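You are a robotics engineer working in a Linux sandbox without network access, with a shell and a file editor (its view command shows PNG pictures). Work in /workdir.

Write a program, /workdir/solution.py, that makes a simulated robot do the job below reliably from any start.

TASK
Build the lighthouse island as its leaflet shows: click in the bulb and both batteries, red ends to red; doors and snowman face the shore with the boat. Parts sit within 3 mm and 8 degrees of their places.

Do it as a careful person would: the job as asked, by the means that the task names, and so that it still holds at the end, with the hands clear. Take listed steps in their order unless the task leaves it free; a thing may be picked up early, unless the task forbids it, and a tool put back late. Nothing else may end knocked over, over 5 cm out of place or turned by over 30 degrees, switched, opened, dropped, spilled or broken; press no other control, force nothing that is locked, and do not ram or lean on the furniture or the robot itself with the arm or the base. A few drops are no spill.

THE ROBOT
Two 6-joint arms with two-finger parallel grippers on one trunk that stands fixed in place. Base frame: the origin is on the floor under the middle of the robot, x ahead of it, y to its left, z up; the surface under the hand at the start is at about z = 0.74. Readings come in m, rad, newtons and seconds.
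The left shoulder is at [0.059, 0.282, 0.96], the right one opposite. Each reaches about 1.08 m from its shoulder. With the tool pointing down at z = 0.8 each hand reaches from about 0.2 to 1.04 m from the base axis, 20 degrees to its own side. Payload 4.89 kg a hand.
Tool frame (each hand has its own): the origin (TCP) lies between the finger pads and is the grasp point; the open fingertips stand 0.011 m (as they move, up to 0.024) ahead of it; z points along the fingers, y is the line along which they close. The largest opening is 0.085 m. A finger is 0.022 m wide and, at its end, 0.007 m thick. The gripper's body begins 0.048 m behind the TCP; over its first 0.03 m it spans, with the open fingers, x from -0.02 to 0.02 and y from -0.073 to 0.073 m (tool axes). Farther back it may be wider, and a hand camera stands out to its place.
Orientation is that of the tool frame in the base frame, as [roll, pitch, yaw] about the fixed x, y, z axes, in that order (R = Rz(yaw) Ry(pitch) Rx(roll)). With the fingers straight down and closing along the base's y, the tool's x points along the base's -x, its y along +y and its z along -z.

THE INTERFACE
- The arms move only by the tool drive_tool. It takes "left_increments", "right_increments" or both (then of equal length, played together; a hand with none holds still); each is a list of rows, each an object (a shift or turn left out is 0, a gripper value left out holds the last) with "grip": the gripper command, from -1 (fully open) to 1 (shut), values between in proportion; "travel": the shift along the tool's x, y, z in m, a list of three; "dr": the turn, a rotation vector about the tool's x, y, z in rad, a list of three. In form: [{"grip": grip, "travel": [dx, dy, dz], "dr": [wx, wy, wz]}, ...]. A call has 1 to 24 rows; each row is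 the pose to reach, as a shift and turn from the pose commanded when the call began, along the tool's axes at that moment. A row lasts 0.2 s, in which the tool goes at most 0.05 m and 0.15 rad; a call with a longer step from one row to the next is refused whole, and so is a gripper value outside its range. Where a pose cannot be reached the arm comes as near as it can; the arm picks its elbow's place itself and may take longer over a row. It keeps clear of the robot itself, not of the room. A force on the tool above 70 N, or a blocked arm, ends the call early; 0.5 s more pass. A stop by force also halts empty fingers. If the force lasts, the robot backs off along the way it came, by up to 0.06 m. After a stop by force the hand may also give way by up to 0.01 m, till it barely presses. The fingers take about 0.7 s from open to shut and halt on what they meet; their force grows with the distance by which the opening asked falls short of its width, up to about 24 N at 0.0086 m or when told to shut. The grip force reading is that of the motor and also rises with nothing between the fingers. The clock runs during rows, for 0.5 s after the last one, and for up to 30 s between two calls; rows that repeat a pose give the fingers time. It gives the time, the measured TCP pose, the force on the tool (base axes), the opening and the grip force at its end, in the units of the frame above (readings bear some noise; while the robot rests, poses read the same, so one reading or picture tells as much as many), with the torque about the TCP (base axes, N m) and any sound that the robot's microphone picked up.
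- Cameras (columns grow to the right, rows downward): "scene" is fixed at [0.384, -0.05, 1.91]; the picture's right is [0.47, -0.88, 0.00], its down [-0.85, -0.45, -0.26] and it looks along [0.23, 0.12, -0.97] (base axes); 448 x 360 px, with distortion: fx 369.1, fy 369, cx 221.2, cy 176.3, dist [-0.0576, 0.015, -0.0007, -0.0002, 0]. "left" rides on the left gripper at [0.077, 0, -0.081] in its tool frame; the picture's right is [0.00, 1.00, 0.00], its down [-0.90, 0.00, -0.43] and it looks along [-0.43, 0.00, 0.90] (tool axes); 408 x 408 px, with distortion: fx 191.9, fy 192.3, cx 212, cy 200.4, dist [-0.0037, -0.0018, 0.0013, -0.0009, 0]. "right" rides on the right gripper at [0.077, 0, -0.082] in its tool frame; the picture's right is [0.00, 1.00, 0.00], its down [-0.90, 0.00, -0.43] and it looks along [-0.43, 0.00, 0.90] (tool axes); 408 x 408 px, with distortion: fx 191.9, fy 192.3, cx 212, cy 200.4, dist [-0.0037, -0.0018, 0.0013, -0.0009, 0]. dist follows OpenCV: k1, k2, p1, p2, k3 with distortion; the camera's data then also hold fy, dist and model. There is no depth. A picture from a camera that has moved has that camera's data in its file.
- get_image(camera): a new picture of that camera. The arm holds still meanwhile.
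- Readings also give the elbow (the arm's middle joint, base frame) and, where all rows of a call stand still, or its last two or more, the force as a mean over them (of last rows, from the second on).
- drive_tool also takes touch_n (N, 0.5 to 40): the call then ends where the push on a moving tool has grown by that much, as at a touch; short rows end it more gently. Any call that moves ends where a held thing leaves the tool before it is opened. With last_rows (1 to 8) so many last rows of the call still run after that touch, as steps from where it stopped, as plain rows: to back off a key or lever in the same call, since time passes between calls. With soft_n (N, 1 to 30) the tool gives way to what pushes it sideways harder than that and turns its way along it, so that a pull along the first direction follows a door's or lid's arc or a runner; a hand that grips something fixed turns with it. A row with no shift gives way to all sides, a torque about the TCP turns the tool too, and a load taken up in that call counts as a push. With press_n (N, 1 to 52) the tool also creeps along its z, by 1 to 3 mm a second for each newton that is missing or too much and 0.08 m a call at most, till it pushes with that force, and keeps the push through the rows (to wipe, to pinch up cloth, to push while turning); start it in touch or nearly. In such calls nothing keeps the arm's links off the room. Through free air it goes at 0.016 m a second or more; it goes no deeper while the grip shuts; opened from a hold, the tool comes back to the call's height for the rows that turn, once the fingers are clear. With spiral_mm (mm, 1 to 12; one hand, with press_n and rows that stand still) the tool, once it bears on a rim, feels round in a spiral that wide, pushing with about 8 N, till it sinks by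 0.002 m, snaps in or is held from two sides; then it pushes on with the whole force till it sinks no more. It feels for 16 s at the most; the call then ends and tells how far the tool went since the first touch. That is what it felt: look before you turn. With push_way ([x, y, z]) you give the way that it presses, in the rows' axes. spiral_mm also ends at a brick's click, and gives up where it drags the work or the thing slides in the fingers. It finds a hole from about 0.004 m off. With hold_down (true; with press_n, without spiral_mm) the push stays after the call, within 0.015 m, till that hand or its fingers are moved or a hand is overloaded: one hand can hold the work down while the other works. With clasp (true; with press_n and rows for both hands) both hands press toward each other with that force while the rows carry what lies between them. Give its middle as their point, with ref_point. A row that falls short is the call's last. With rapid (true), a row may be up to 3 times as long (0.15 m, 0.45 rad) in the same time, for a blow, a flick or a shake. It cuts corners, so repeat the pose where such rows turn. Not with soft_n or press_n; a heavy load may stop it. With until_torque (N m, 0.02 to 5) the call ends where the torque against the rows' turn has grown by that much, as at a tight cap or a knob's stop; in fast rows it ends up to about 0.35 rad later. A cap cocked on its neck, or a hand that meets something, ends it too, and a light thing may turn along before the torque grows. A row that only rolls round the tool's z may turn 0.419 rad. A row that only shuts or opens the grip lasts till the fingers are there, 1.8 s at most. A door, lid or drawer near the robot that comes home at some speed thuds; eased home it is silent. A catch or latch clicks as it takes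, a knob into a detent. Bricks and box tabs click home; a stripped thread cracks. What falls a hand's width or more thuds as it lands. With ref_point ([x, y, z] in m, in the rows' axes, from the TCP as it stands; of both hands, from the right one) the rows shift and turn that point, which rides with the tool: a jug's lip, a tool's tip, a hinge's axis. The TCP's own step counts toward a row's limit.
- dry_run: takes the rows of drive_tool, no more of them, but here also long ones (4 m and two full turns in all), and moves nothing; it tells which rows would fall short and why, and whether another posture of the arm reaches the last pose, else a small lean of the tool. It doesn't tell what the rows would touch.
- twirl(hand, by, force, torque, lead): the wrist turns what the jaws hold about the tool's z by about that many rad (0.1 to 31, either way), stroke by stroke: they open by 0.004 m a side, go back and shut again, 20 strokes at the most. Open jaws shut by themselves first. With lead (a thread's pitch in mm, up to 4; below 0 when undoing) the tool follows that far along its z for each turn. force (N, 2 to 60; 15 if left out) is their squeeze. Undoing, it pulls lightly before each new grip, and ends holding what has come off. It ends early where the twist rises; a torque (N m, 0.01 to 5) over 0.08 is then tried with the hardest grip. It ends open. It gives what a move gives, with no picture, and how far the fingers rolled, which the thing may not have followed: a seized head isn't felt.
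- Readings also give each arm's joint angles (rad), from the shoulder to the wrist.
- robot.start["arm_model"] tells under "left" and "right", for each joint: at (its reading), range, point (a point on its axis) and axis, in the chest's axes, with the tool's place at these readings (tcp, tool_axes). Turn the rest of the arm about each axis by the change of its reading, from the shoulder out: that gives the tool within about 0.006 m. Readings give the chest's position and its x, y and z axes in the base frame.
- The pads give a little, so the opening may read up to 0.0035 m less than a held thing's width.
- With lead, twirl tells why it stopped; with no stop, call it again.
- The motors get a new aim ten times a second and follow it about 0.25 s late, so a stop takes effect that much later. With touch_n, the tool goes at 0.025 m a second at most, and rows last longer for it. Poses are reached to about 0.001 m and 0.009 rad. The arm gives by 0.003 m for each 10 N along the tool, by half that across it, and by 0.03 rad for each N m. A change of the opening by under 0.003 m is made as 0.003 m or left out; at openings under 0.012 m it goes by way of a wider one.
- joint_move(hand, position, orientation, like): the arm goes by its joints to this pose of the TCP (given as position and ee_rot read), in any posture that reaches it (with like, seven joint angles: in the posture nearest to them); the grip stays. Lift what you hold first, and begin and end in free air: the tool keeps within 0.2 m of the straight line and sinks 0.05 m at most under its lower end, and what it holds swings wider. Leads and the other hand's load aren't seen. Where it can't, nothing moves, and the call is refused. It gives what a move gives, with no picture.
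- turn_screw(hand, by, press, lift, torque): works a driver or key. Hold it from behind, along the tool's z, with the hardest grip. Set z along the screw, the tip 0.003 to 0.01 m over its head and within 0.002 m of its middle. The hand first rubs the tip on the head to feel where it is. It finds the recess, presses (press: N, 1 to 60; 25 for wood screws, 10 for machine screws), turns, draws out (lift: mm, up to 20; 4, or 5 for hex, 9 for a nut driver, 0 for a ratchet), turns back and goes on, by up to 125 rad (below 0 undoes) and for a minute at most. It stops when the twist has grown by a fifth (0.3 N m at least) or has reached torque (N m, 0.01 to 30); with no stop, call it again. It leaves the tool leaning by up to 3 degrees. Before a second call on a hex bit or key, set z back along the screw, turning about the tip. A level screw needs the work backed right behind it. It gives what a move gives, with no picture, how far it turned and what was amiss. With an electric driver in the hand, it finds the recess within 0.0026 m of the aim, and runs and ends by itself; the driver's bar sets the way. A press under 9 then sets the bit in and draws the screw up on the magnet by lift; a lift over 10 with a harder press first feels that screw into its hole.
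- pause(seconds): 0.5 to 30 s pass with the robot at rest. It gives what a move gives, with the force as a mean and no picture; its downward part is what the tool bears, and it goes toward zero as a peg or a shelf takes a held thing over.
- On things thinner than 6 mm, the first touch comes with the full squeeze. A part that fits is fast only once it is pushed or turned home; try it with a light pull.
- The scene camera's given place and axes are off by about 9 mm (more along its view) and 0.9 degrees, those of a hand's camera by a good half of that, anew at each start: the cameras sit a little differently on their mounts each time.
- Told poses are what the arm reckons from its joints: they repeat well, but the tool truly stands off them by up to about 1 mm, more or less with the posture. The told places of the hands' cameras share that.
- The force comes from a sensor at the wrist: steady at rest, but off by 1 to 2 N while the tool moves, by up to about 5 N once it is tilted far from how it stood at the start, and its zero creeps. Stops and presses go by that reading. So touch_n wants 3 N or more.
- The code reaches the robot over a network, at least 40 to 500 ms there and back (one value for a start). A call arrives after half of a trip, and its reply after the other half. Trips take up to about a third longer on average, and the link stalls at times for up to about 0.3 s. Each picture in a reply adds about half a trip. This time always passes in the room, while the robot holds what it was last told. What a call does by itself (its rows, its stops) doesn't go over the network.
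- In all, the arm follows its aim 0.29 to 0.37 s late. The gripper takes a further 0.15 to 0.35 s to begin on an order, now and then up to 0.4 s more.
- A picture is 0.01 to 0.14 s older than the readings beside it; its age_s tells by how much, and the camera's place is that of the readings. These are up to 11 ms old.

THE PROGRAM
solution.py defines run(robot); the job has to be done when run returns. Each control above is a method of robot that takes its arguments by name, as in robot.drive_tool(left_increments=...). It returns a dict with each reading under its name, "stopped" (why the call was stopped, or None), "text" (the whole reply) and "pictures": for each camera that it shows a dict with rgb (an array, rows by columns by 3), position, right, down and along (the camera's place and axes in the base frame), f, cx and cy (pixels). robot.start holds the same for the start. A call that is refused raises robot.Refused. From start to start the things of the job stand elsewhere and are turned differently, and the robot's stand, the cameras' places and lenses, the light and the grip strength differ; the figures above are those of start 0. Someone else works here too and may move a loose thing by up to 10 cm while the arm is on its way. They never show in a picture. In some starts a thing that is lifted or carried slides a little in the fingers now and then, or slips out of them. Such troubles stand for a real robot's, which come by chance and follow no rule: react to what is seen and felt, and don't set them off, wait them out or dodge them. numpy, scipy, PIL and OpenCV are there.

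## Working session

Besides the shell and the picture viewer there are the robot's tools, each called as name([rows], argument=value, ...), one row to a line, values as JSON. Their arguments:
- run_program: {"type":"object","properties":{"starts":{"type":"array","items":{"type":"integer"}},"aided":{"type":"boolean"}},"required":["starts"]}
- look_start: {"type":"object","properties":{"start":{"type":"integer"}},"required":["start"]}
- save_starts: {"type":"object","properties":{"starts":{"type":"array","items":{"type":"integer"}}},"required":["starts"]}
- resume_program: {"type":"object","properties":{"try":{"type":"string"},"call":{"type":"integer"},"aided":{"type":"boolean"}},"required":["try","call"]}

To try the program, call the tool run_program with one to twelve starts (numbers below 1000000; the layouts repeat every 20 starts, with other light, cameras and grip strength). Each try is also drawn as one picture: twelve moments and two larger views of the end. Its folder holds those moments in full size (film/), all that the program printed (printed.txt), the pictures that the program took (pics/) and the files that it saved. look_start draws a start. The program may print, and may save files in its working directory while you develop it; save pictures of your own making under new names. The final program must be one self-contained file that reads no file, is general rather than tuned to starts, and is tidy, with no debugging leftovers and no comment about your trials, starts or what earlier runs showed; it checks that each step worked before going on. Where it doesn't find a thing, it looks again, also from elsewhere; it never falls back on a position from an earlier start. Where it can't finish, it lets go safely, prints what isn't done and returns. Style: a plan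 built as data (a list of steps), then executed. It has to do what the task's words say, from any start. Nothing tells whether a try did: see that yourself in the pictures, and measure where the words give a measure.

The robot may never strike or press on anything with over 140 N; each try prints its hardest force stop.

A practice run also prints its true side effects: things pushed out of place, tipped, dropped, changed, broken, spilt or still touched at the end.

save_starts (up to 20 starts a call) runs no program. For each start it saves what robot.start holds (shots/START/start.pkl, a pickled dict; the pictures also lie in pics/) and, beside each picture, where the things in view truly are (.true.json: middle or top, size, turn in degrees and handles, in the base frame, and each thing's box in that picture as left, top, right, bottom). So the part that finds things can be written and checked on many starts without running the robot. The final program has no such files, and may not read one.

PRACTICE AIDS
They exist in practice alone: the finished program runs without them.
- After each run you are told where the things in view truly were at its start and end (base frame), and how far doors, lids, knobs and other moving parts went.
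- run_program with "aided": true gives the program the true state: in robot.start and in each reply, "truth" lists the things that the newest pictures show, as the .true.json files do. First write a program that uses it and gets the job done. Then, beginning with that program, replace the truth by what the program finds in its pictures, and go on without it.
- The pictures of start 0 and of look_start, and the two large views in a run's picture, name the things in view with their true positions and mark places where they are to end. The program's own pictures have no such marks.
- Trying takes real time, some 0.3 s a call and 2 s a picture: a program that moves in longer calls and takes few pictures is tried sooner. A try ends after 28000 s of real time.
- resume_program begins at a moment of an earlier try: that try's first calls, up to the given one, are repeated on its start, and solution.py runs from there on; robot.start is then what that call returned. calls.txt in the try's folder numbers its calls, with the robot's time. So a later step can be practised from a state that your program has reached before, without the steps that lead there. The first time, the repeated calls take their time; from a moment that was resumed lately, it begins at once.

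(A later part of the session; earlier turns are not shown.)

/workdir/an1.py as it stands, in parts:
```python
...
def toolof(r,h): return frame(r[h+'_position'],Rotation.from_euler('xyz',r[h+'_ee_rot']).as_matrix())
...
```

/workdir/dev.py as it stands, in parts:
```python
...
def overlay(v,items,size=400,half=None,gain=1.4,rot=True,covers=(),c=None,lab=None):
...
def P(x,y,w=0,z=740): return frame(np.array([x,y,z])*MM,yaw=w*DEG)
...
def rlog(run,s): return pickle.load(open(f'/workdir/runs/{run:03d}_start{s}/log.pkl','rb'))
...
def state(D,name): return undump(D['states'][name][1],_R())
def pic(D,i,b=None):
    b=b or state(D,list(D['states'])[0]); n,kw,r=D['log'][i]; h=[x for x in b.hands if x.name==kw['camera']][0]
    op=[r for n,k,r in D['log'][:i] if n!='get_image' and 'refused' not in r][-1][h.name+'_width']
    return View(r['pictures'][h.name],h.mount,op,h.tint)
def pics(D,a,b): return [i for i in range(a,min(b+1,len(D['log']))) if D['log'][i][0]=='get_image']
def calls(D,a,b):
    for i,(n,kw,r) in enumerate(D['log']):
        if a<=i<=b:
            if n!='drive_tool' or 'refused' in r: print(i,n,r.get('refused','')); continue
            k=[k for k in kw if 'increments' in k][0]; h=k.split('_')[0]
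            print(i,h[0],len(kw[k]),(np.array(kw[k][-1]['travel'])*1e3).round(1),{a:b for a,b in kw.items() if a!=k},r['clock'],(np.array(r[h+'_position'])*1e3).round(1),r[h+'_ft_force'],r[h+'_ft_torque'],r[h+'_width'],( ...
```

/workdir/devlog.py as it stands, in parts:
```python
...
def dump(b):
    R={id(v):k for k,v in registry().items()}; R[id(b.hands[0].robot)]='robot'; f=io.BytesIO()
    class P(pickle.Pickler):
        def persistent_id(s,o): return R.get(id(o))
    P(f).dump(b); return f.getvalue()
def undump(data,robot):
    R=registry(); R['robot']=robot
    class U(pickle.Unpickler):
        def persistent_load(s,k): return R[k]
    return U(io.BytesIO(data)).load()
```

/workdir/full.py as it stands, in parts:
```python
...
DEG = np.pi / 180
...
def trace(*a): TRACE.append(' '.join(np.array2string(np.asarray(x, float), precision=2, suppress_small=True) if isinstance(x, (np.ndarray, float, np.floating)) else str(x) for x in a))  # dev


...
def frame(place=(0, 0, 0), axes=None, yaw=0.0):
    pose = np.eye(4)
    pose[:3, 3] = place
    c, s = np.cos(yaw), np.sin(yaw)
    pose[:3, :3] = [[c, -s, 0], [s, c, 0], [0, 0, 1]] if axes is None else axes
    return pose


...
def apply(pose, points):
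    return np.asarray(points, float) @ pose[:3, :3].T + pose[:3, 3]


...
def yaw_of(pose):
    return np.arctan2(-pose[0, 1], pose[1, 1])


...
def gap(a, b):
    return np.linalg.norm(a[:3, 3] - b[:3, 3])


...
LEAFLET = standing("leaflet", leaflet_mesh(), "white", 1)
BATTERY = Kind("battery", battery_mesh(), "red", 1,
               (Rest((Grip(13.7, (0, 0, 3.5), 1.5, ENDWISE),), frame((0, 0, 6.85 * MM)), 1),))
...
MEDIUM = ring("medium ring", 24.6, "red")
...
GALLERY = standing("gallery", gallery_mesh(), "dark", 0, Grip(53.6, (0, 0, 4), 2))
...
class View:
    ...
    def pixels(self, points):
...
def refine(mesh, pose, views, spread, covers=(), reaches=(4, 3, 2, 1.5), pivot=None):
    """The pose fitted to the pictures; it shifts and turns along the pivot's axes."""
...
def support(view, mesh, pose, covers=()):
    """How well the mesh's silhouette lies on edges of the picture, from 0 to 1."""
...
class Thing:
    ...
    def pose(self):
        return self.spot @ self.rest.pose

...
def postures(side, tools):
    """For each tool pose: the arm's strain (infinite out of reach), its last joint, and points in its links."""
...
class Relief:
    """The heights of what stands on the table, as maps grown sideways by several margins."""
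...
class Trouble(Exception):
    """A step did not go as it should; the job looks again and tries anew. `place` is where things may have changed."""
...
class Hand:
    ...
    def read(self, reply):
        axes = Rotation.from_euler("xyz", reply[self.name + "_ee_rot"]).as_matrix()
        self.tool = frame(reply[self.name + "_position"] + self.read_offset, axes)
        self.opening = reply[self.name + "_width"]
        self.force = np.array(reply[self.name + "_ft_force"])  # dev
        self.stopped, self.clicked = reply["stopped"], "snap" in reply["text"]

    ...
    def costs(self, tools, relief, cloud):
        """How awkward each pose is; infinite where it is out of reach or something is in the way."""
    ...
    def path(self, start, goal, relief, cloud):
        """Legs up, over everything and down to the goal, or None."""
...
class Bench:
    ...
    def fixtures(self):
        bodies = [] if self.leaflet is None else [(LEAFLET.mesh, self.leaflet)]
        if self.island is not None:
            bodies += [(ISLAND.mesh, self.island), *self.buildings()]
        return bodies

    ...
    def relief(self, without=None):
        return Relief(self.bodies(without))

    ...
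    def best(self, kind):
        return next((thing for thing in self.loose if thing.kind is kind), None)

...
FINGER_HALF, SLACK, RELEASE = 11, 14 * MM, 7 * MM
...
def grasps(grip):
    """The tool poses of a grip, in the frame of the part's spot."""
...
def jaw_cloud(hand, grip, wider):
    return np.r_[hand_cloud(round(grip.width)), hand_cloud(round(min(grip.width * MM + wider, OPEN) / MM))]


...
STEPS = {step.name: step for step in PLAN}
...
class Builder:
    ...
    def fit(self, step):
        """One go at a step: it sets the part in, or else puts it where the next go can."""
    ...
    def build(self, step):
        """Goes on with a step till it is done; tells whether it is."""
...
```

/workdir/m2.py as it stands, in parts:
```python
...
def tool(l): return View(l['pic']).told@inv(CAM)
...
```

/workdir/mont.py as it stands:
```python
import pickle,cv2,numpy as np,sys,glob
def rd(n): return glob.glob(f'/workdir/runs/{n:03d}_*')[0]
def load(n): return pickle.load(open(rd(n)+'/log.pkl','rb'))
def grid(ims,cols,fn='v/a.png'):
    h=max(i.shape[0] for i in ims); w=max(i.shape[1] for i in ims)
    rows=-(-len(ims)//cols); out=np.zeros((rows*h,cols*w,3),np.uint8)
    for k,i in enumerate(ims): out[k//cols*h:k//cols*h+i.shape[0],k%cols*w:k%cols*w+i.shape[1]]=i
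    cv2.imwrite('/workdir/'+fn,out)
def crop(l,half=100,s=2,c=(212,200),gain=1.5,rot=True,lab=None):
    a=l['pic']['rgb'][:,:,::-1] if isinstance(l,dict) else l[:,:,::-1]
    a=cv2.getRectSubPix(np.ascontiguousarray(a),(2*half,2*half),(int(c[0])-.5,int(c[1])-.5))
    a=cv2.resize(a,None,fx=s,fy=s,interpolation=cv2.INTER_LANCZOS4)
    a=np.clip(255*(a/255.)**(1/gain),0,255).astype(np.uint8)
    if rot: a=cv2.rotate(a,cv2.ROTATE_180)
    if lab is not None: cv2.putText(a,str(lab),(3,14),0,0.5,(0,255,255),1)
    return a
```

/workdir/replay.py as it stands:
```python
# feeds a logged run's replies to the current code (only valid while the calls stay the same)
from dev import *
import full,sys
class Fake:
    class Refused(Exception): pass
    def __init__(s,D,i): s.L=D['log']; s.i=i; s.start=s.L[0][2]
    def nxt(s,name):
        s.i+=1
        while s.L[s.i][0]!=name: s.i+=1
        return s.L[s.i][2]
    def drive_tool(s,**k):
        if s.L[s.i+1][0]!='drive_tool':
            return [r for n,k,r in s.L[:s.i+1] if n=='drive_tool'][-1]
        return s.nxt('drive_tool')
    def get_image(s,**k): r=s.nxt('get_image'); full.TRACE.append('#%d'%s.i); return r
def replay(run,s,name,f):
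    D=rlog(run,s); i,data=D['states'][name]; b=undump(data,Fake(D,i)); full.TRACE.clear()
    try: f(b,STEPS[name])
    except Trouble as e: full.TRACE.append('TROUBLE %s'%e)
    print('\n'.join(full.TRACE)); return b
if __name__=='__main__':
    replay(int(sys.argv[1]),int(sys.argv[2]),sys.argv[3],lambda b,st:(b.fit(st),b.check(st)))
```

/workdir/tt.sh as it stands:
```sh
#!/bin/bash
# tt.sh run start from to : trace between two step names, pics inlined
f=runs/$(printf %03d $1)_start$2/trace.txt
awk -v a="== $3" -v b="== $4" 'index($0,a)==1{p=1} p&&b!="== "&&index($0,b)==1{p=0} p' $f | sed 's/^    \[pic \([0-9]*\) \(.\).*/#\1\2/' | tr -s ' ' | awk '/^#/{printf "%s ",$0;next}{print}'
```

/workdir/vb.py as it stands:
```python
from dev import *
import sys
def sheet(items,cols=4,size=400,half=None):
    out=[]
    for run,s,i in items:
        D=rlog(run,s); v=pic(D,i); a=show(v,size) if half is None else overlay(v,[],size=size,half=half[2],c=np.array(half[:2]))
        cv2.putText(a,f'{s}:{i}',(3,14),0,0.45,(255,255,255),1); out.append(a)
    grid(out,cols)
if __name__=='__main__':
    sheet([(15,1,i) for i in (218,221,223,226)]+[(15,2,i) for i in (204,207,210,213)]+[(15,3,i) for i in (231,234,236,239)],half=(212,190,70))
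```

View /workdir/v/a.png

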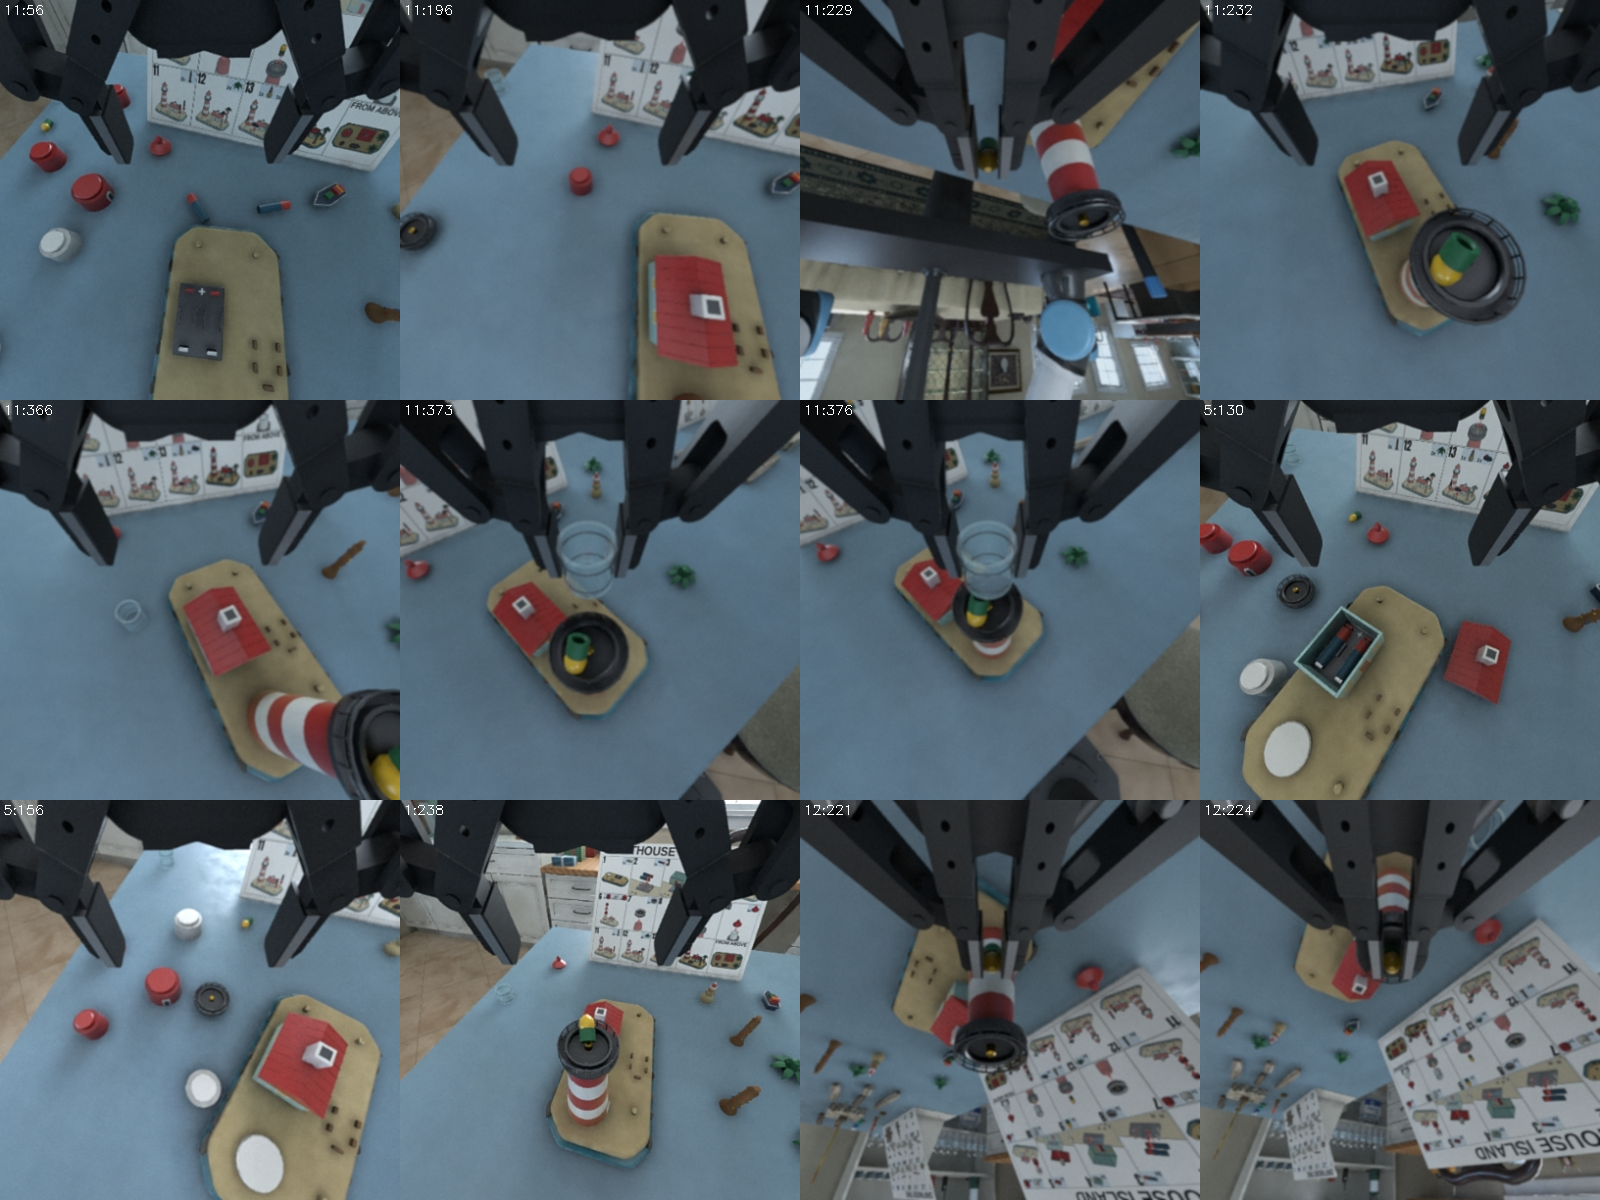

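```bash
cd /workdir && python - <<'P'
from dev import *
from an1 import toolof
D=rlog(16,11); calls(D,225,231)
def rows(D,i):
    n,kw,r=D['log'][i]; k=[k for k in kw if 'increments' in k][0]; h=k.split('_')[0]
    T=toolof([r for n,k_,r in D['log'][:i] if n=='drive_tool'][-1],h)
    return np.array([apply(T,x['travel']) for x in kw[k]])*1000
print(rows(D,230).round(0).tolist()); print(D['log'][230][2]['text'][-300:])
for s,i in ((11,54),(11,194),(11,364),(5,128),(5,154)):
    D=rlog(16,s); R=rows(D,i); r=D['log'][i][2]; print(s,i,R.round(0).astype(int).tolist(),r['stopped'][:18], [l for l in r['text'].split('\n') if 'heard' in l or 'sound' in l])
    t0=[r for n,k,r in D['log'][:i] if n=='get_image'][-1]['truth']; t1=[r for n,k,r in D['log'][i:] if n=='get_image'][0]['truth']
    for t in t1:
        for u in t0:
            if t['name']==u['name'] and 'palm' not in t['name'] and np.linalg.norm(np.array(t['centre'])-u['centre'])>0.003: print('    ',t['name'],u['centre'],u['yaw'],'->',t['centre'],t['yaw'],t['tilt'])
P
```

```text
225 l 3 [ 5.9 -0.7 32. ] {'touch_n': 7} 361.6 [839.2 354.1 769.5] [2.1, -0.9, 1.3] [0.1, 0.32, 0.05] 0.0275  
226 l 1 [0. 0. 0.] {} 363.5 [839.1 354.2 769.4] [2.1, -0.7, 1.2] [0.08, 0.32, 0.04] 0.0136  
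227 get_image 
228 l 17 [ 290.9 -280.1 -184.4] {} 368.0 [542.7  50.8 898.3] [-2.4, -2.1, -1.4] [-0.09, 0.12, -0.11] 0.0136  
229 get_image 
230 l 9 [-28.3 -72.3   4. ] {} 369.9 [572.3 -16.  931. ] [-2.8, -2.5, -0.5] [-0.06, -0.01, -0.12] 0.0 stopped in row 7 (left hand): the held thing left the tool;  
231 l 15 [-1.9 -5.7 -6.9] {} 373.7 [581.2 -18.6 930.3] [1.4, -0.7, 0.0] [0.09, 0.19, 0.01] 0.0848  
[[543.0, 51.0, 898.0], [549.0, 37.0, 898.0], [556.0, 21.0, 928.0], [565.0, 1.0, 952.0], [572.0, -15.0, 952.0], [572.0, -15.0, 931.0], [572.0, -15.0, 890.0], [572.0, -15.0, 869.0], [572.0, -15.0, 869.0]]
 [-0.082, -0.2751, 1.333]
left joints allow a turn about the tool's z of: [3.142, -2.793]
chest position: [-0.0001, 0.0, 0.96]
chest axes: [[1.0, 0.0, 0.0002], [0.0, 1.0, 0.0], [-0.0002, 0.0, 1.0]]
stopped in row 7 (left hand): the held thing left the tool; the commanded pose is now the measured one
11 54 [[799, 33, 781], [799, 33, 793], [788, 30, 805], [765, 26, 828], [742, 22, 851], [720, 18, 851], [697, 13, 828], [674, 9, 827], [663, 7, 833], [663, 7, 833], [663, 7, 833]] stopped in row 7 ( []
11 194 [[955, 248, 784], [955, 248, 796], [942, 242, 811], [915, 228, 841], [883, 211, 859], [845, 192, 859], [807, 173, 859], [770, 153, 859], [732, 134, 859], [694, 114, 860], [656, 95, 864], [620, 76, 876], [583, 58, 887], [546, 39, 899], [510, 20, 910], [492, 11, 916], [492, 11, 916], [492, 11, 916]] stopped in row 11  ['heard: thud']
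     narrowest tower ring [0.959, 0.246, 0.757] 125.0 -> [0.751, 0.14, 0.756] 107.0 0
11 364 [[939, 386, 792], [939, 386, 804], [928, 374, 820], [908, 350, 852], [883, 321, 867], [854, 288, 867], [825, 254, 867], [795, 221, 867], [766, 187, 867], [737, 154, 870], [709, 121, 882], [681, 89, 895], [654, 57, 907], [626, 25, 920], [598, -8, 932], [572, -37, 952], [547, -66, 966], [532, -83, 966], [532, -83, 961], [532, -83, 961]] stopped in row 15  ['heard: thud']
     lantern pane [0.939, 0.386, 0.758] -161.0 -> [0.679, 0.097, 0.758] 169.0 0
5 128 [[651, -546, 805], [651, -546, 818], [650, -530, 834], [648, -499, 865], [645, -460, 881], [642, -415, 881], [639, -370, 881], [636, -326, 881], [633, -281, 881], [630, -236, 881], [627, -192, 881], [624, -147, 881], [621, -102, 881], [618, -58, 882], [615, -13, 879], [612, 28, 867], [611, 48, 860], [611, 48, 855], [611, 48, 855]] stopped in row 14  []
     cottage roof [0.651, -0.547, 0.762] -178.0 -> [0.626, -0.19, 0.762] 169.0 0
5 154 [[692, 193, 780], [692, 193, 793], [681, 183, 807], [660, 163, 837], [635, 140, 856], [605, 112, 856], [575, 84, 856], [545, 56, 853], [516, 30, 854], [501, 16, 854], [501, 16, 833], [501, 16, 813], [501, 16, 813]] stopped in row 7 ( []
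     widest tower ring [0.694, 0.193, 0.757] -62.0 -> [0.658, 0.165, 0.756] -62.0 0
```

```bash
cd /workdir && for s in 0 4 12 10 5; do echo "-- $s"; ./tt.sh 16 $s bulb pane | grep -v '^route\|refind\|^press\|TROUBLE there' | cut -c1-110 | head -$([ $s = 0 -o $s = 5 ] && echo 30 || echo 12); done
```

```text
-- 0
== bulb 214
gripped bulb 13.7 [ 0.44 0.8 -1.68] [-0.8 -0.6 0.2]
#219l held [-0.12 0.18 -0.05] 0.78
#221l #223l load [-0. 0. -0.] 0.57 [-0.5 -2. 2.5] 0.74 SLID
island [-0.64 1.55] -0.58 0.37
#225l #227l island anew 0.28 [0.65 0.07] 0.68
TROUBLE the island is not where it was
#229l load [0. 0.1 0. ] 0.71 
put down bulb [0.52 0.24] 0.14
#234l route left 2.61 -0. 10. 255.
gripped bulb 14. [-0.08 0.08 -0.01] [ 0.1 -0.8 0.2]
#239l held [0.65 0.19 0.03] 0.76
#241l #243l load [ 0. -0.1 -0. ] 0.59 [-0.5 -2.3 2.7] 0.66 SLID
island [-0.37 1.61] -0.39 0.43
under [ 1.6 -4.17 0.79] 0.64
#246l load [-0.1 0.2 -0. ] 0.60 [-0.5 1.1 -2.8] 0.73 SLID
set bulb 0 -0.28 [-0.04 -0.31] [ 4. -5.7 1.6] False -77.52
#249l touch [ 0.17 -0.05 -0.42] [-1. -0.6 3.5] False
#257l island [-0.66 -2.38] 0.64 0.75
check bulb [-3.94 0.43 0. ] 0.82
#259l island [ 0.7 -0.15] -0.08 0.74
check bulb [-4.17 -0.91 0. ] 0.84
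#261l island [-0.65 0.12] 0.11 0.76
check bulb [-3.93 0.41 0. ] 0.81
CHECK FAILED
-- 4
== bulb 203
gripped bulb 13.1 [ 0.13 -0.39 0.18] [-0.1 0.6 0.3]
#209r held [ 0.7 -0.15 -0.02] 0.72
#211r #213r load [ 0.1 -0.1 -0. ] 0.61 [-0.5 -3.3 2.6] 0.73 SLID
island [ 2.44 -2.3 ] -0.64 0.77
under [-1.53 1.32 0.32] 0.7
#216r load [ 0.1 -0.1 -0. ] 0.68 [ 0.5 3.7 -2.8] 0.76 SLID
set bulb 0 3.19 [0.23 0.09] [-1.5 -1.1 -1.4] False -67.37
#219r touch [0.31 0.35 0.81] [-0.3 -0.2 1.3] False
#227r island [-1.41 2.5 ] 0.37 0.71
check bulb [ 2.27 -0.34 0. ] 0.82
-- 12
== bulb 211
gripped bulb 13.2 [-0.29 -0.35 0.03] [-1.2 -0.6 -0.2]
#217l held [-0.22 0.02 -0.05] 0.75
#219l #221l load [-0.1 0.1 -0. ] 0.61 
island [-0.08 -0.57] -0.2 0.77
under [ 0.42 -0.34 -0.51] 0.59
#224l load [-0. 0. 0.] 0.44 [ 6.7 -0. 30.6] 0.70 SLID
set bulb 0 10.18 [-0.48 0.29] [ 2.3 -0.3 0.3] False -70.
TROUBLE the bulb has turned in the fingers
NOT DONE bulb
-- 10
== bulb 214
gripped bulb 13.2 [ 0.43 -0.21 0.01] [-0.1 0.3 -0.4]
#220l held [ 0.19 0. -0.06] 0.81
#222l #224l load [-0. -0. -0.] 0.78 
island [ 0.25 -0.34] 0.2 0.69
under [-0.02 -0.2 -0.33] 0.65
#227l load [-0. 0.1 0. ] 0.50 [ 6.1 2.8 22.1] 0.74 SLID
set bulb 0 9.3 [-0.81 -0.22] [ 0.2 -0.6 3.4] False -70.09
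TROUBLE the bulb has turned in the fingers
#229l load [-0. -0.2 0. ] 0.44 [ 0. 0.9 -0. ] 0.62 SLID
put down bulb [0.52 0.24] 5.16
TROUBLE the bulb is not where it was
-- 5
== bulb 237
gripped bulb 14. [-0.49 -0.88 -0.39] [-0.3 -0.5 0.5]
#242l held [-0.34 0.04 0.14] 0.8
#244l #246l load [-0. -0. -0.] 0.61 
island [-0.18 -0.67] -0.29 0.85
under [0.5 0.34 0.05] 0.54
#249l load [-0. 0.1 0. ] 0.45 
set bulb 0 1.83 [0.21 0.68] [ 0.8 -0.2 6. ] True -79.86
TROUBLE the bulb has turned in the fingers
#251l load [0. 0.1 0. ] 0.67 [ 0.5 -0.1 0.1] 0.74 SLID
put down bulb [0.52 0.18] -1.
gripped bulb 14. [0.34 0.06 0.05] [-0.3 -1.1 -0.4]
#259l held [0.15 0.06 0.01] 0.75
#261l #263l load [ 0. -0.1 0. ] 0.65 
island [-0.35 0.29] 0.22 0.87
under [0.74 0.87 0.45] 0.56
#266l load [-0. 0. -0.] 0.49 
set bulb 0 1.57 [0.08 0.05] [ 1.5 -0.3 5.4] True -80.02
TROUBLE the bulb has turned in the fingers
#268l load [ 0. 0. -0.] 0.59 
put down bulb [0.52 0.18] -0.6
gripped bulb 14. [ 0.34 -0.01 -0.53] [-0.2 -1.2 -0.4]
#276l held [-0. 0.01 -0.02] 0.76
#278l #280l load [-0. 0. -0.] 0.62 
island [ 0.08 -0.16] -0.16 0.87
under [0.17 0.34 0.16] 0.58
#283l load [-0. 0. 0.] 0.49 
set bulb 0 2.11 [-0.17 0.84] [ 0.9 -0.4 6. ] True -79.77
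TROUBLE the bulb has turned in the fingers
#285l load [0. 0. 0.] 0.59 [0.5 1. 2.9] 0.74 SLID
```

```bash
cd /workdir && python - <<'P'
from vb import *
sheet([(16,12,217),(16,12,221),(16,12,224),(16,10,220),(16,10,224),(16,10,227),(16,5,242),(16,5,246),(16,5,249),(16,4,209),(16,4,213),(16,4,216)],cols=6,size=260,half=(212,218,30))
for s,a,b in ((12,222,223),(10,225,226),(5,247,248),(4,214,222),(0,244,252)): calls(rlog(16,s),a,b)
P
```

```text
222 l 6 [87.2  0.6 18.9] {} 393.9 [673.1 125.4 956.5] [2.5, 0.2, -4.4] [-0.45, -0.2, -0.31] 0.0128  
223 l 12 [-21.2  -0.1   7.7] {'touch_n': 6} 397.0 [672.8 125.5 935.9] [2.3, -0.3, 0.3] [-0.47, -0.23, -0.26] 0.0128  
225 l 6 [87.9  0.3 18.6] {} 423.3 [693.8 151.3 956.7] [0.0, -0.5, -0.6] [-0.15, 0.0, -0.01] 0.0132  
226 l 12 [-21.1  -0.    7.7] {'touch_n': 6} 426.6 [693.4 151.3 935.9] [0.2, -0.6, 3.4] [-0.12, 0.01, 0.0] 0.0132  
247 l 5 [89.5 -0.5 27. ] {} 406.2 [500.6   2.8 952.3] [1.1, -0.8, 3.7] [0.19, -0.39, -0.1] 0.0135  
248 l 12 [-22.1   0.    3.9] {'touch_n': 6} 409.6 [500.7   3.  932.9] [0.8, -0.2, 6.0] [0.16, -0.41, 0.02] 0.0135 stopped in row 12 (left hand): the force on the tool changed 
214 r 6 [92.1 -0.7 16.1] {} 379.3 [542.7 -49.  961.6] [-0.9, -0.9, -1.6] [-0.05, 0.04, 0.05] 0.0131  
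215 r 12 [-20.6   0.1   8.7] {'touch_n': 6} 382.5 [542.5 -49.8 939.9] [-1.5, -1.1, -1.4] [-0.02, 0.01, 0.12] 0.0131  
216 get_image 
217 r 1 [0. 0. 0.] {} 384.2 [542.5 -49.9 940. ] [-1.5, -1.2, -1.4] [-0.02, 0.01, 0.12] 0.0207  
218 r 13 [60.2 -0.4 -1.4] {} 387.7 [537.1 -70.5 996.5] [-0.2, 0.1, -0.3] [-0.04, 0.0, 0.0] 0.0207  
219 get_image 
220 r 1 [0. 0. 0.] {} 389.3 [537.1 -70.5 996.5] [-0.2, -0.1, 0.1] [-0.01, 0.0, 0.0] 0.0  
221 r 2 [-0.  -0.  28.2] {} 390.5 [537.3 -70.5 967.7] [-0.1, -0.4, -0.2] [0.04, 0.0, 0.04] 0.0  
222 r 7 [ 0.1  0.  13.9] {'touch_n': 4} 392.8 [537.5 -70.4 956.8] [-0.3, -0.2, 1.3] [0.01, 0.01, 0.01] 0.0 stopped in row 7 (right hand): the force on the tool changed 
244 l 5 [93.4 -1.6 23.2] {} 461.4 [594.9  35.  957.5] [4.0, -5.0, 1.7] [0.32, -0.16, -0.89] 0.014  
245 l 12 [-22.1  -0.2   4.8] {'touch_n': 6} 464.6 [595.1  34.5 934.2] [4.0, -5.7, 1.6] [0.31, -0.13, -0.97] 0.014  
246 get_image 
247 l 1 [0. 0. 0.] {} 466.3 [595.1  34.5 934.3] [3.8, -5.8, 1.8] [0.33, -0.18, -0.96] 0.0216  
248 l 19 [64.8  0.3  7.2] {} 471.0 [577.2  24.4 996.6] [-0.2, 0.1, -0.6] [-0.01, -0.06, 0.0] 0.022  
249 get_image 
250 l 1 [0. 0. 0.] {} 472.6 [577.2  24.5 996.6] [-0.3, -0.1, -0.7] [0.02, -0.06, 0.0] 0.0  
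251 l 2 [-0.  -0.1 28.2] {} 473.9 [577.2  24.5 968.2] [-0.5, -0.3, 0.3] [0.04, -0.09, 0.01] 0.0  
252 l 7 [-0.  -0.1 14. ] {'touch_n': 4} 476.1 [577.2  24.3 955.8] [-1.0, -0.6, 3.5] [0.09, -0.12, 0.0] 0.0  
```

View /workdir/v/a.png

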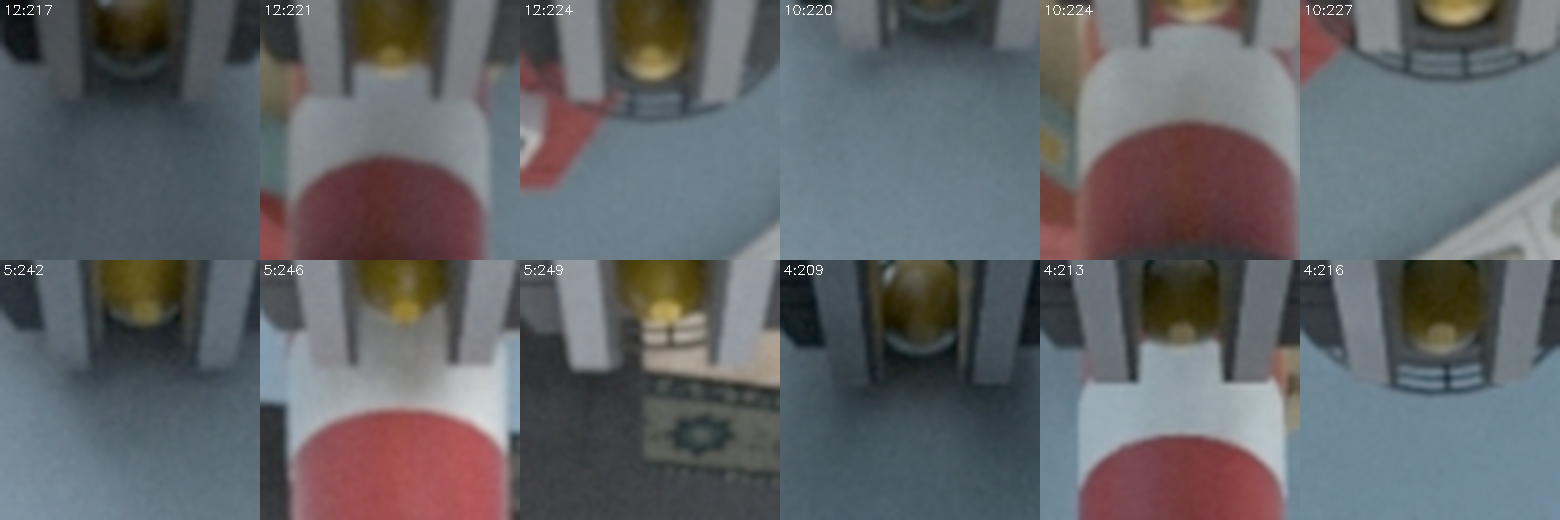

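```bash
cd /workdir && python - <<'P'
from vb import *
sheet([(16,12,217),(16,12,221),(16,12,224),(16,10,220),(16,10,224),(16,10,227),(16,5,242),(16,5,246),(16,5,249),(16,4,209),(16,4,213),(16,4,216)],cols=6,size=260,half=(210,250,30))
P
```

```text
(no output)
```

View /workdir/v/a.png

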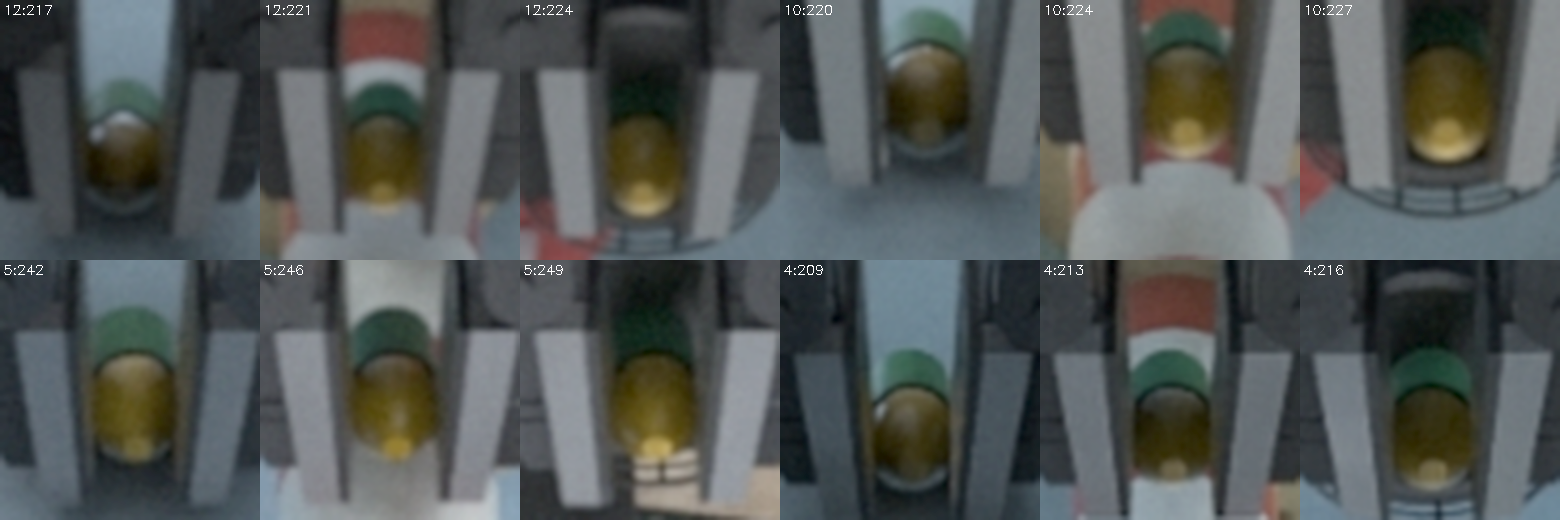

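```bash
cd /workdir && cat > held.py <<'E'
# collects, for every hold of a run, the reference view and the later views, with the load's first pose
from dev import *
from replay import Fake
import full,sys,re
def collect(run,s):
    D=rlog(run,s); out=[]
    lines=open(f'runs/{run:03d}_start{s}/trace.txt').read().split('\n')
    return D,lines
E
python - <<'P'
import sys; sys.path.insert(0,'/workdir')
from replay import *
ims=[]
for s,name in ((6,'back battery'),(8,'back battery'),(10,'front battery'),(11,'front battery')):
    D=rlog(16,s); i,data=D['states'][name]; b=undump(data,Fake(D,i)); got=[]
    def ml(hand,view):
        got.append((view,hand.load.pose.copy())); raise Trouble('x')
    b.measure_load=ml
    try: b.fit(STEPS[name])
    except Trouble as e: pass
    v,L=got[0]; P=pics(D,i,b.hands[0].robot.i); ref=pic(D,P[-2])
    for w in (ref,v):
        ims.append(overlay(w,[(BATTERY.mesh,w.tool@L)],size=390,half=55,lab='%d %.2f'%(s,support(w,BATTERY.mesh,w.tool@L))))
grid(ims,4)
P
```

```text
(no output)
```

View /workdir/v/a.png

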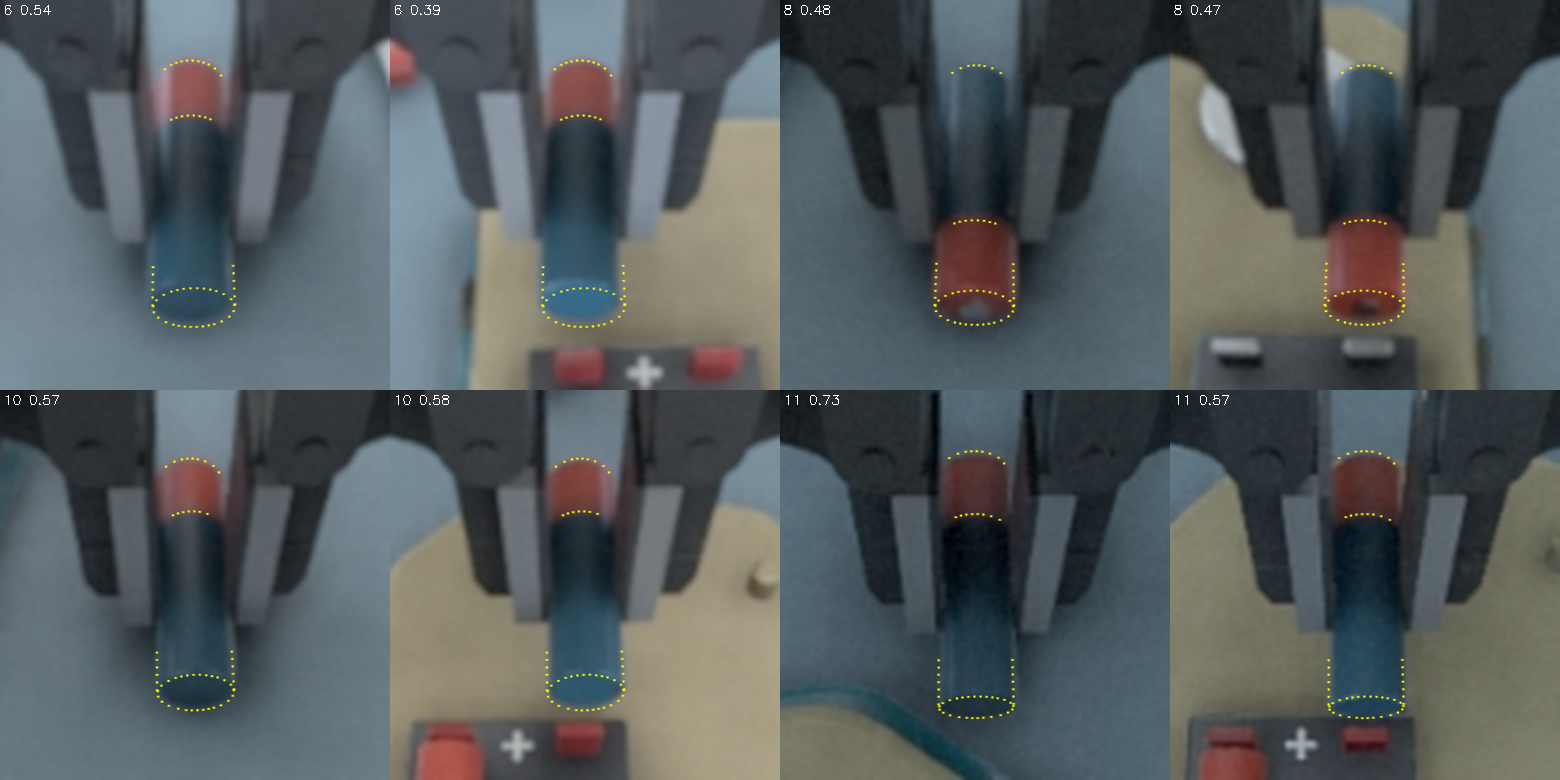

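```bash
cd /workdir && cat > col.py <<'E'
from replay import *
import sys
run=int(sys.argv[1]); out=[]
for s in map(int,sys.argv[2:]):
    D=rlog(run,s)
    for name in D['states']:
        if name=='end': continue
        i,data=D['states'][name]; b=undump(data,Fake(D,i)); F=b.hands[0].robot; st=STEPS[name]
        if st.on and STEPS[st.on] not in b.bench.built: continue
        pick=b.pick; ml=b.measure_load; cur={}
        def p(route,thing): pick(route,thing); cur.update(ref=F.i,pose=route.hand.load.pose.copy(),kind=thing.kind.name)
        def m(hand,view): out.append(dict(cur,run=run,s=s,i=F.i,step=name)); return ml(hand,view)
        b.pick=p; b.measure_load=m; b.check=lambda st:True; full.print=lambda *a:None
        try: b.build(st)
        except Exception as e: print(s,name,repr(e))
    pickle.dump(out,open(f'holds_{run}_{sys.argv[2]}.pkl','wb'))
E
(OMP_NUM_THREADS=1 python col.py 16 0 5 7 9 12 > c1.log 2>&1 &) ; (OMP_NUM_THREADS=1 python col.py 16 4 6 8 10 11 > c2.log 2>&1 &)
python - <<'P'
from dev import *
D=rlog(16,0); calls(D,328,332); print([l for l in D['log'][330][2]['text'].split('\n')[-3:]])
D=rlog(16,10); calls(D,355,359)
P
./tt.sh 16 0 "back palm crown" "front palm crown" | cut -c1-100;  ./tt.sh 16 10 snowman boat | tail -12| cut -c1-100; ./tt.sh 16 6 gallery pane | head -20 | cut -c1-100
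```

```text
328 get_image 
329 r 1 [0. 0. 0.] {} 631.3 [697.6 170.7 870.1] [0.0, -0.5, 0.0] [0.06, -0.01, 0.0] 0.0216  
330 r 23 [ 687.4  344.2 -159.3] {} 637.0 [ 356.2 -518.4 1024.9] [0.0, 0.0, -0.7] [-0.01, -0.02, -0.01] 0.0216  
331 r 6 [-9.3 -0.3 94.2] {} 639.9 [ 366.1 -518.8  931.2] [-0.2, -0.4, 0.4] [0.05, -0.05, 0.0] 0.0853  
332 get_image 
["right joints allow a turn about the tool's z of: [3.665, -2.269]", 'chest position: [-0.0001, 0.0001, 0.96]', 'chest axes: [[1.0, 0.0, 0.0], [0.0, 1.0, 0.0], [0.0, 0.0, 1.0]]']
355 get_image 
356 r 1 [0. 0. 0.] {} 676.5 [637.2 140.1 808.5] [-1.3, 1.1, 0.1] [-0.19, -0.17, -0.03] 0.0265  
357 r 22 [-209.4 -703.4 -154.7] {} 682.1 [ 362.4 -522.2 1024.9] [-1.8, 0.9, -0.2] [-0.15, -0.24, -0.02] 0.0265  
358 r 6 [-8.7 -0.6 94.1] {} 684.3 [ 371.3 -522.7  931.6] [-1.0, 0.3, 0.1] [-0.06, -0.15, 0.01] 0.0845  
359 get_image 
== back palm crown 317
route right 0.06 44.8 -0. 0.
#320r refind palm crown 0.68 [0.55 0.11] -0.07
gripped palm crown 13.7 [-0.53 -0.32 0.31] [-0.2 -0.4 0. ]
#323r held [-0.17 0.01 -0.13] 0.76
#325r load [0. 0. 0.] 0.76 
island [0.57 1.05] -0.41 0.62
under [-0.03 -0.32 0. ] 0.81
#328r load [0. 0. 0.] 0.74 
set back palm crown 0 -0.06 [0.85 0.24] [-0.7 -1. 5.1] False 0.12
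TROUBLE the right hand was stopped on its way: None
#332r #335l island [-0.52 -0.83] -0.03 0.66
check back palm crown [0.56 0.52 1.1 ] 0.8
route right 2.25 136.49 20. 0.
#346r refind snowman 0.61 [ 0.43 -0.34] 0.
gripped snowman 18.7 [-0.08 0.06 -0.24] [ 0. -0.1 0.5]
#349r held [ 0.35 -0.19 0. ] 0.77
#352r load [-0. 0. -0.] 0.70 
island [-0.69 -0.18] 0.13 0.64
#355r load [ 0. 0.1 -0. ] 0.64 
set snowman 0 0.23 [-0.21 0.01] [-1.7 -0.2 5.1] False 20.1
TROUBLE the right hand was stopped on its way: None
#359r #362l island [ 1.4 -0.08] 0.51 0.55
front snowman 0.93 0.93 1.
check snowman [ 0.11 -0.28 0.93] 0.64
== gallery 212
route left 1.3 -75. -0. 330.
#215l refind gallery 0.38 [-1.79 -0.64] 0.
gripped gallery 53.1 [0.21 0.49 0.05] [-0.1 -0.7 0.1]
#218l held [-0.2 0.12 0. ] 0.52
#220l load [ 0.1 -0.2 -0. ] 0.59 
island [ 3.63 -0.02] 0.09 0.65
under [-2.5 0.2 0. ] 0.72
#223l load [ 0.1 -0.2 -0. ] 0.60 
set gallery 0 -0.58 [-0.25 -0.11] [-0.4 -1. 4.8] False -0.32
#227r island [-3.56 -0.8 ] 0.15 0.66
check gallery [2.19 3.06 0. ] 0.61
#229r island [-0.03 0.9 ] -0.22 0.61
check gallery [ 2.44 2.38 -0. ] 0.64
#231r island [-0.36 -0.74] 0.17 0.66
check gallery [2.4 3.16 0. ] 0.64
CHECK FAILED
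== bulb 231
route right 3.52 -79.08 10. 255.
#233r refind bulb 0.73 [-1.37 -0.86] 0.23
```

```bash
cd /workdir && grep -h "refind" runs/016_start*/trace.txt | awk '{k=""; for(i=2;i<=NF;i++){ if($i ~ /^[0-9]/){v=$i;break} k=k" "$i}; if(v>0.2){n[k]++; s[k]+=v; if(!(k in m)||v<m[k])m[k]=v}} END{for(k in n) printf "%s n=%d mean %.2f min %.2f;", k,n[k],s[k]/n[k],m[k]}'; echo; python - <<'P'
from dev import *
ims=[]
for s,i in ((6,215),(6,218),(6,227),(12,None),(5,None)):
    D=rlog(16,s)
    if i is None:
        i0=D['states']['bulb'][0]; i=pics(D,i0,i0+20)[3]
    v=pic(D,i); t=[t for t in D['log'][i][2]['truth'] if 'gallery' in t['name']][0]
    p=frame(np.array([*t['centre'][:2],0.74 if t['centre'][2]<0.8 else 0.894]))
    p=refine(GALLERY.mesh,p,[v],(.003,.003,0,0,0,0)); print(s,i,(p[:3,3]-t['centre'])[:2]*1e3,support(v,GALLERY.mesh,p),t['size'])
    ims+= [overlay(v,[(GALLERY.mesh,p)],size=310,half=48,gain=1.9),overlay(v,[],size=310,half=48,gain=1.9,c=np.round(v.pixels(apply(p,GALLERY.mesh.middle))).astype(int))]
grid(ims[::2]+ims[1::2],5)
P
```

```text
 dome n=4 mean 0.72 min 0.66; narrowest ring n=10 mean 0.72 min 0.64; palm trunk n=10 mean 0.65 min 0.60; roof n=11 mean 0.75 min 0.70; battery n=22 mean 0.58 min 0.37; snowman n=22 mean 0.58 min 0.38; pane n=10 mean 0.78 min 0.74; widest ring n=43 mean 0.71 min 0.55; bulb n=30 mean 0.68 min 0.53; cottage n=27 mean 0.66 min 0.53; palm crown n=10 mean 0.67 min 0.60; narrow ring n=9 mean 0.72 min 0.61; wide ring n=10 mean 0.72 min 0.58; boat n=5 mean 0.59 min 0.46; gallery n=9 mean 0.43 min 0.37; medium ring n=9 mean 0.75 min 0.67;
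6 215 [ 1.187 -0.06 ] 0.48288023563955423 [0.054, 0.054, 0.021]
6 218 [0.469 0.253] 0.5224963528679302 [0.054, 0.054, 0.021]
6 227 [0.192 0.683] 0.6181509349287514 [0.054, 0.054, 0.021]
12 219 [-0.048  0.381] 0.5441898889259285 [0.054, 0.054, 0.021]
5 244 [-1.325 -1.243] 0.6170739954090554 [0.054, 0.054, 0.021]
```

View /workdir/v/a.png

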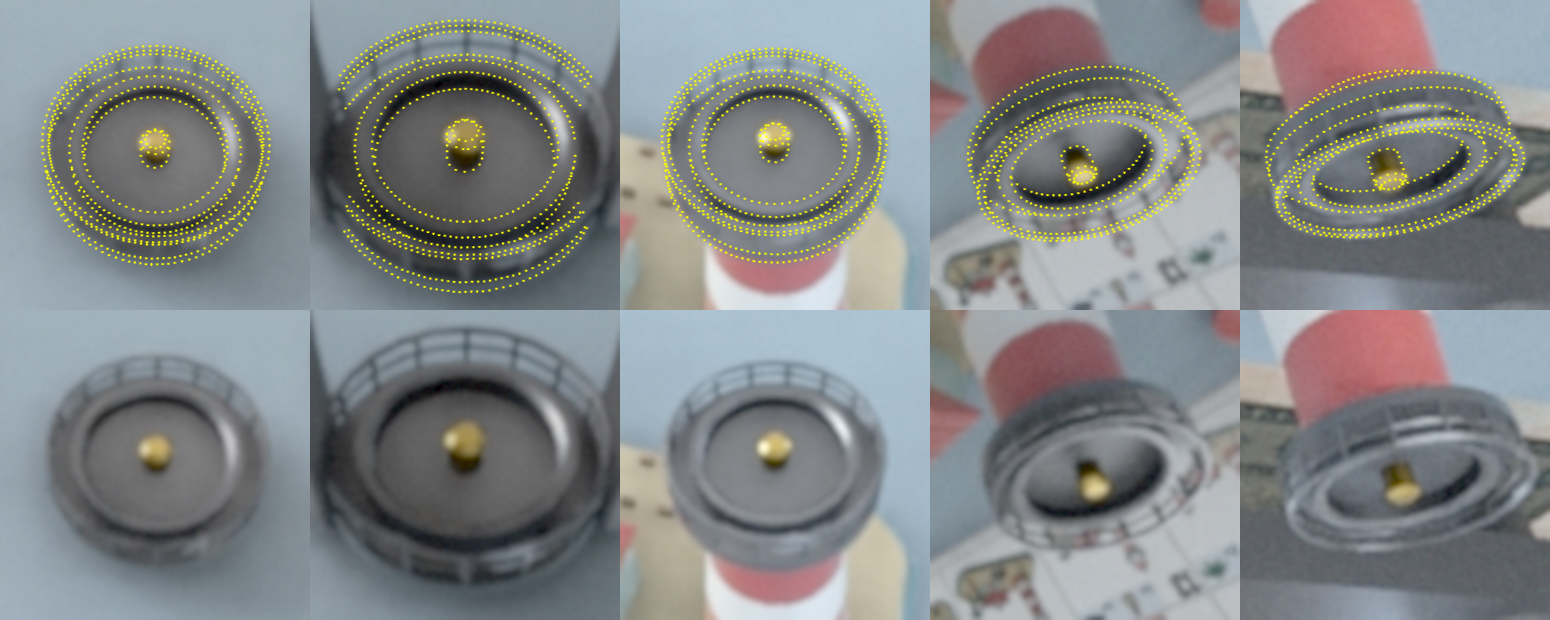

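```bash
cd /workdir && cat c1.log c2.log; python - <<'P'
from replay import *
D=rlog(16,8); b=state(D,'medium ring'); t=b.bench.best(MEDIUM); print(t.spot[:3,3],t.score,b.bench.leaflet[:3,3],yaw_of(b.bench.leaflet)/DEG)
print([(x.kind.name,x.spot[:2,3].round(3).tolist(),round(x.score,2)) for x in b.bench.loose if gap(x.spot,t.spot)<0.13])
print([ (x['name'],x['centre'],x['yaw'],x['size']) for x in D['log'][6][2]['truth'] if 'leaf' in x['name'] or 'sheet' in x['name'] or 'instr' in x['name']])
R=b.bench.relief(t); g=t.rest.grips[0]
for h in b.hands:
    T=t.spot@grasps(g); print(h.name,np.isfinite(postures(h.side,T)[0]).sum(),np.isfinite(h.costs(T,R,jaw_cloud(h,g,SLACK))).sum(),np.isfinite(h.costs(T,R,jaw_cloud(h,g,0.006))).sum(),np.isfinite(h.costs(T,Relief([x.body for x in b.bench.loose if x is not t]),jaw_cloud(h,g,SLACK))).sum(),np.isfinite(h.costs(T,Relief(b.bench.fixtures()),jaw_cloud(h,g,SLACK))).sum())
vs=[pic(D,i) for i in (4,6)]
i=[i for i in pics(D,10,48) if D['log'][i][1]['camera']=='left'][6]; vs.append(pic(D,i))
grid([overlay(v,[(LEAFLET.mesh,b.bench.leaflet),t.body],size=500,half=200,c=np.array([204,204])) for v in vs],3)
P
```

```text
[0.888 0.251 0.74 ] 0.6913129692139153 [0.777 0.065 0.74 ] -4.940042752372963
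[('narrowest ring', [0.813, 0.265], np.float64(0.75)), ('medium ring', [0.888, 0.251], np.float64(0.69))]
[]
left 135 0 0 135 0
right 0 0 0 0 0Traceback (most recent call last):
  File "<stdin>", line 8, in <module>
  File "/workdir/dev.py", line 47, in pic
    b=b or state(D,list(D['states'])[0]); n,kw,r=D['log'][i]; h=[x for x in b.hands if x.name==kw['camera']][0]
                                                                                               ~~^^^^^^^^^^
KeyError: 'camera'
```

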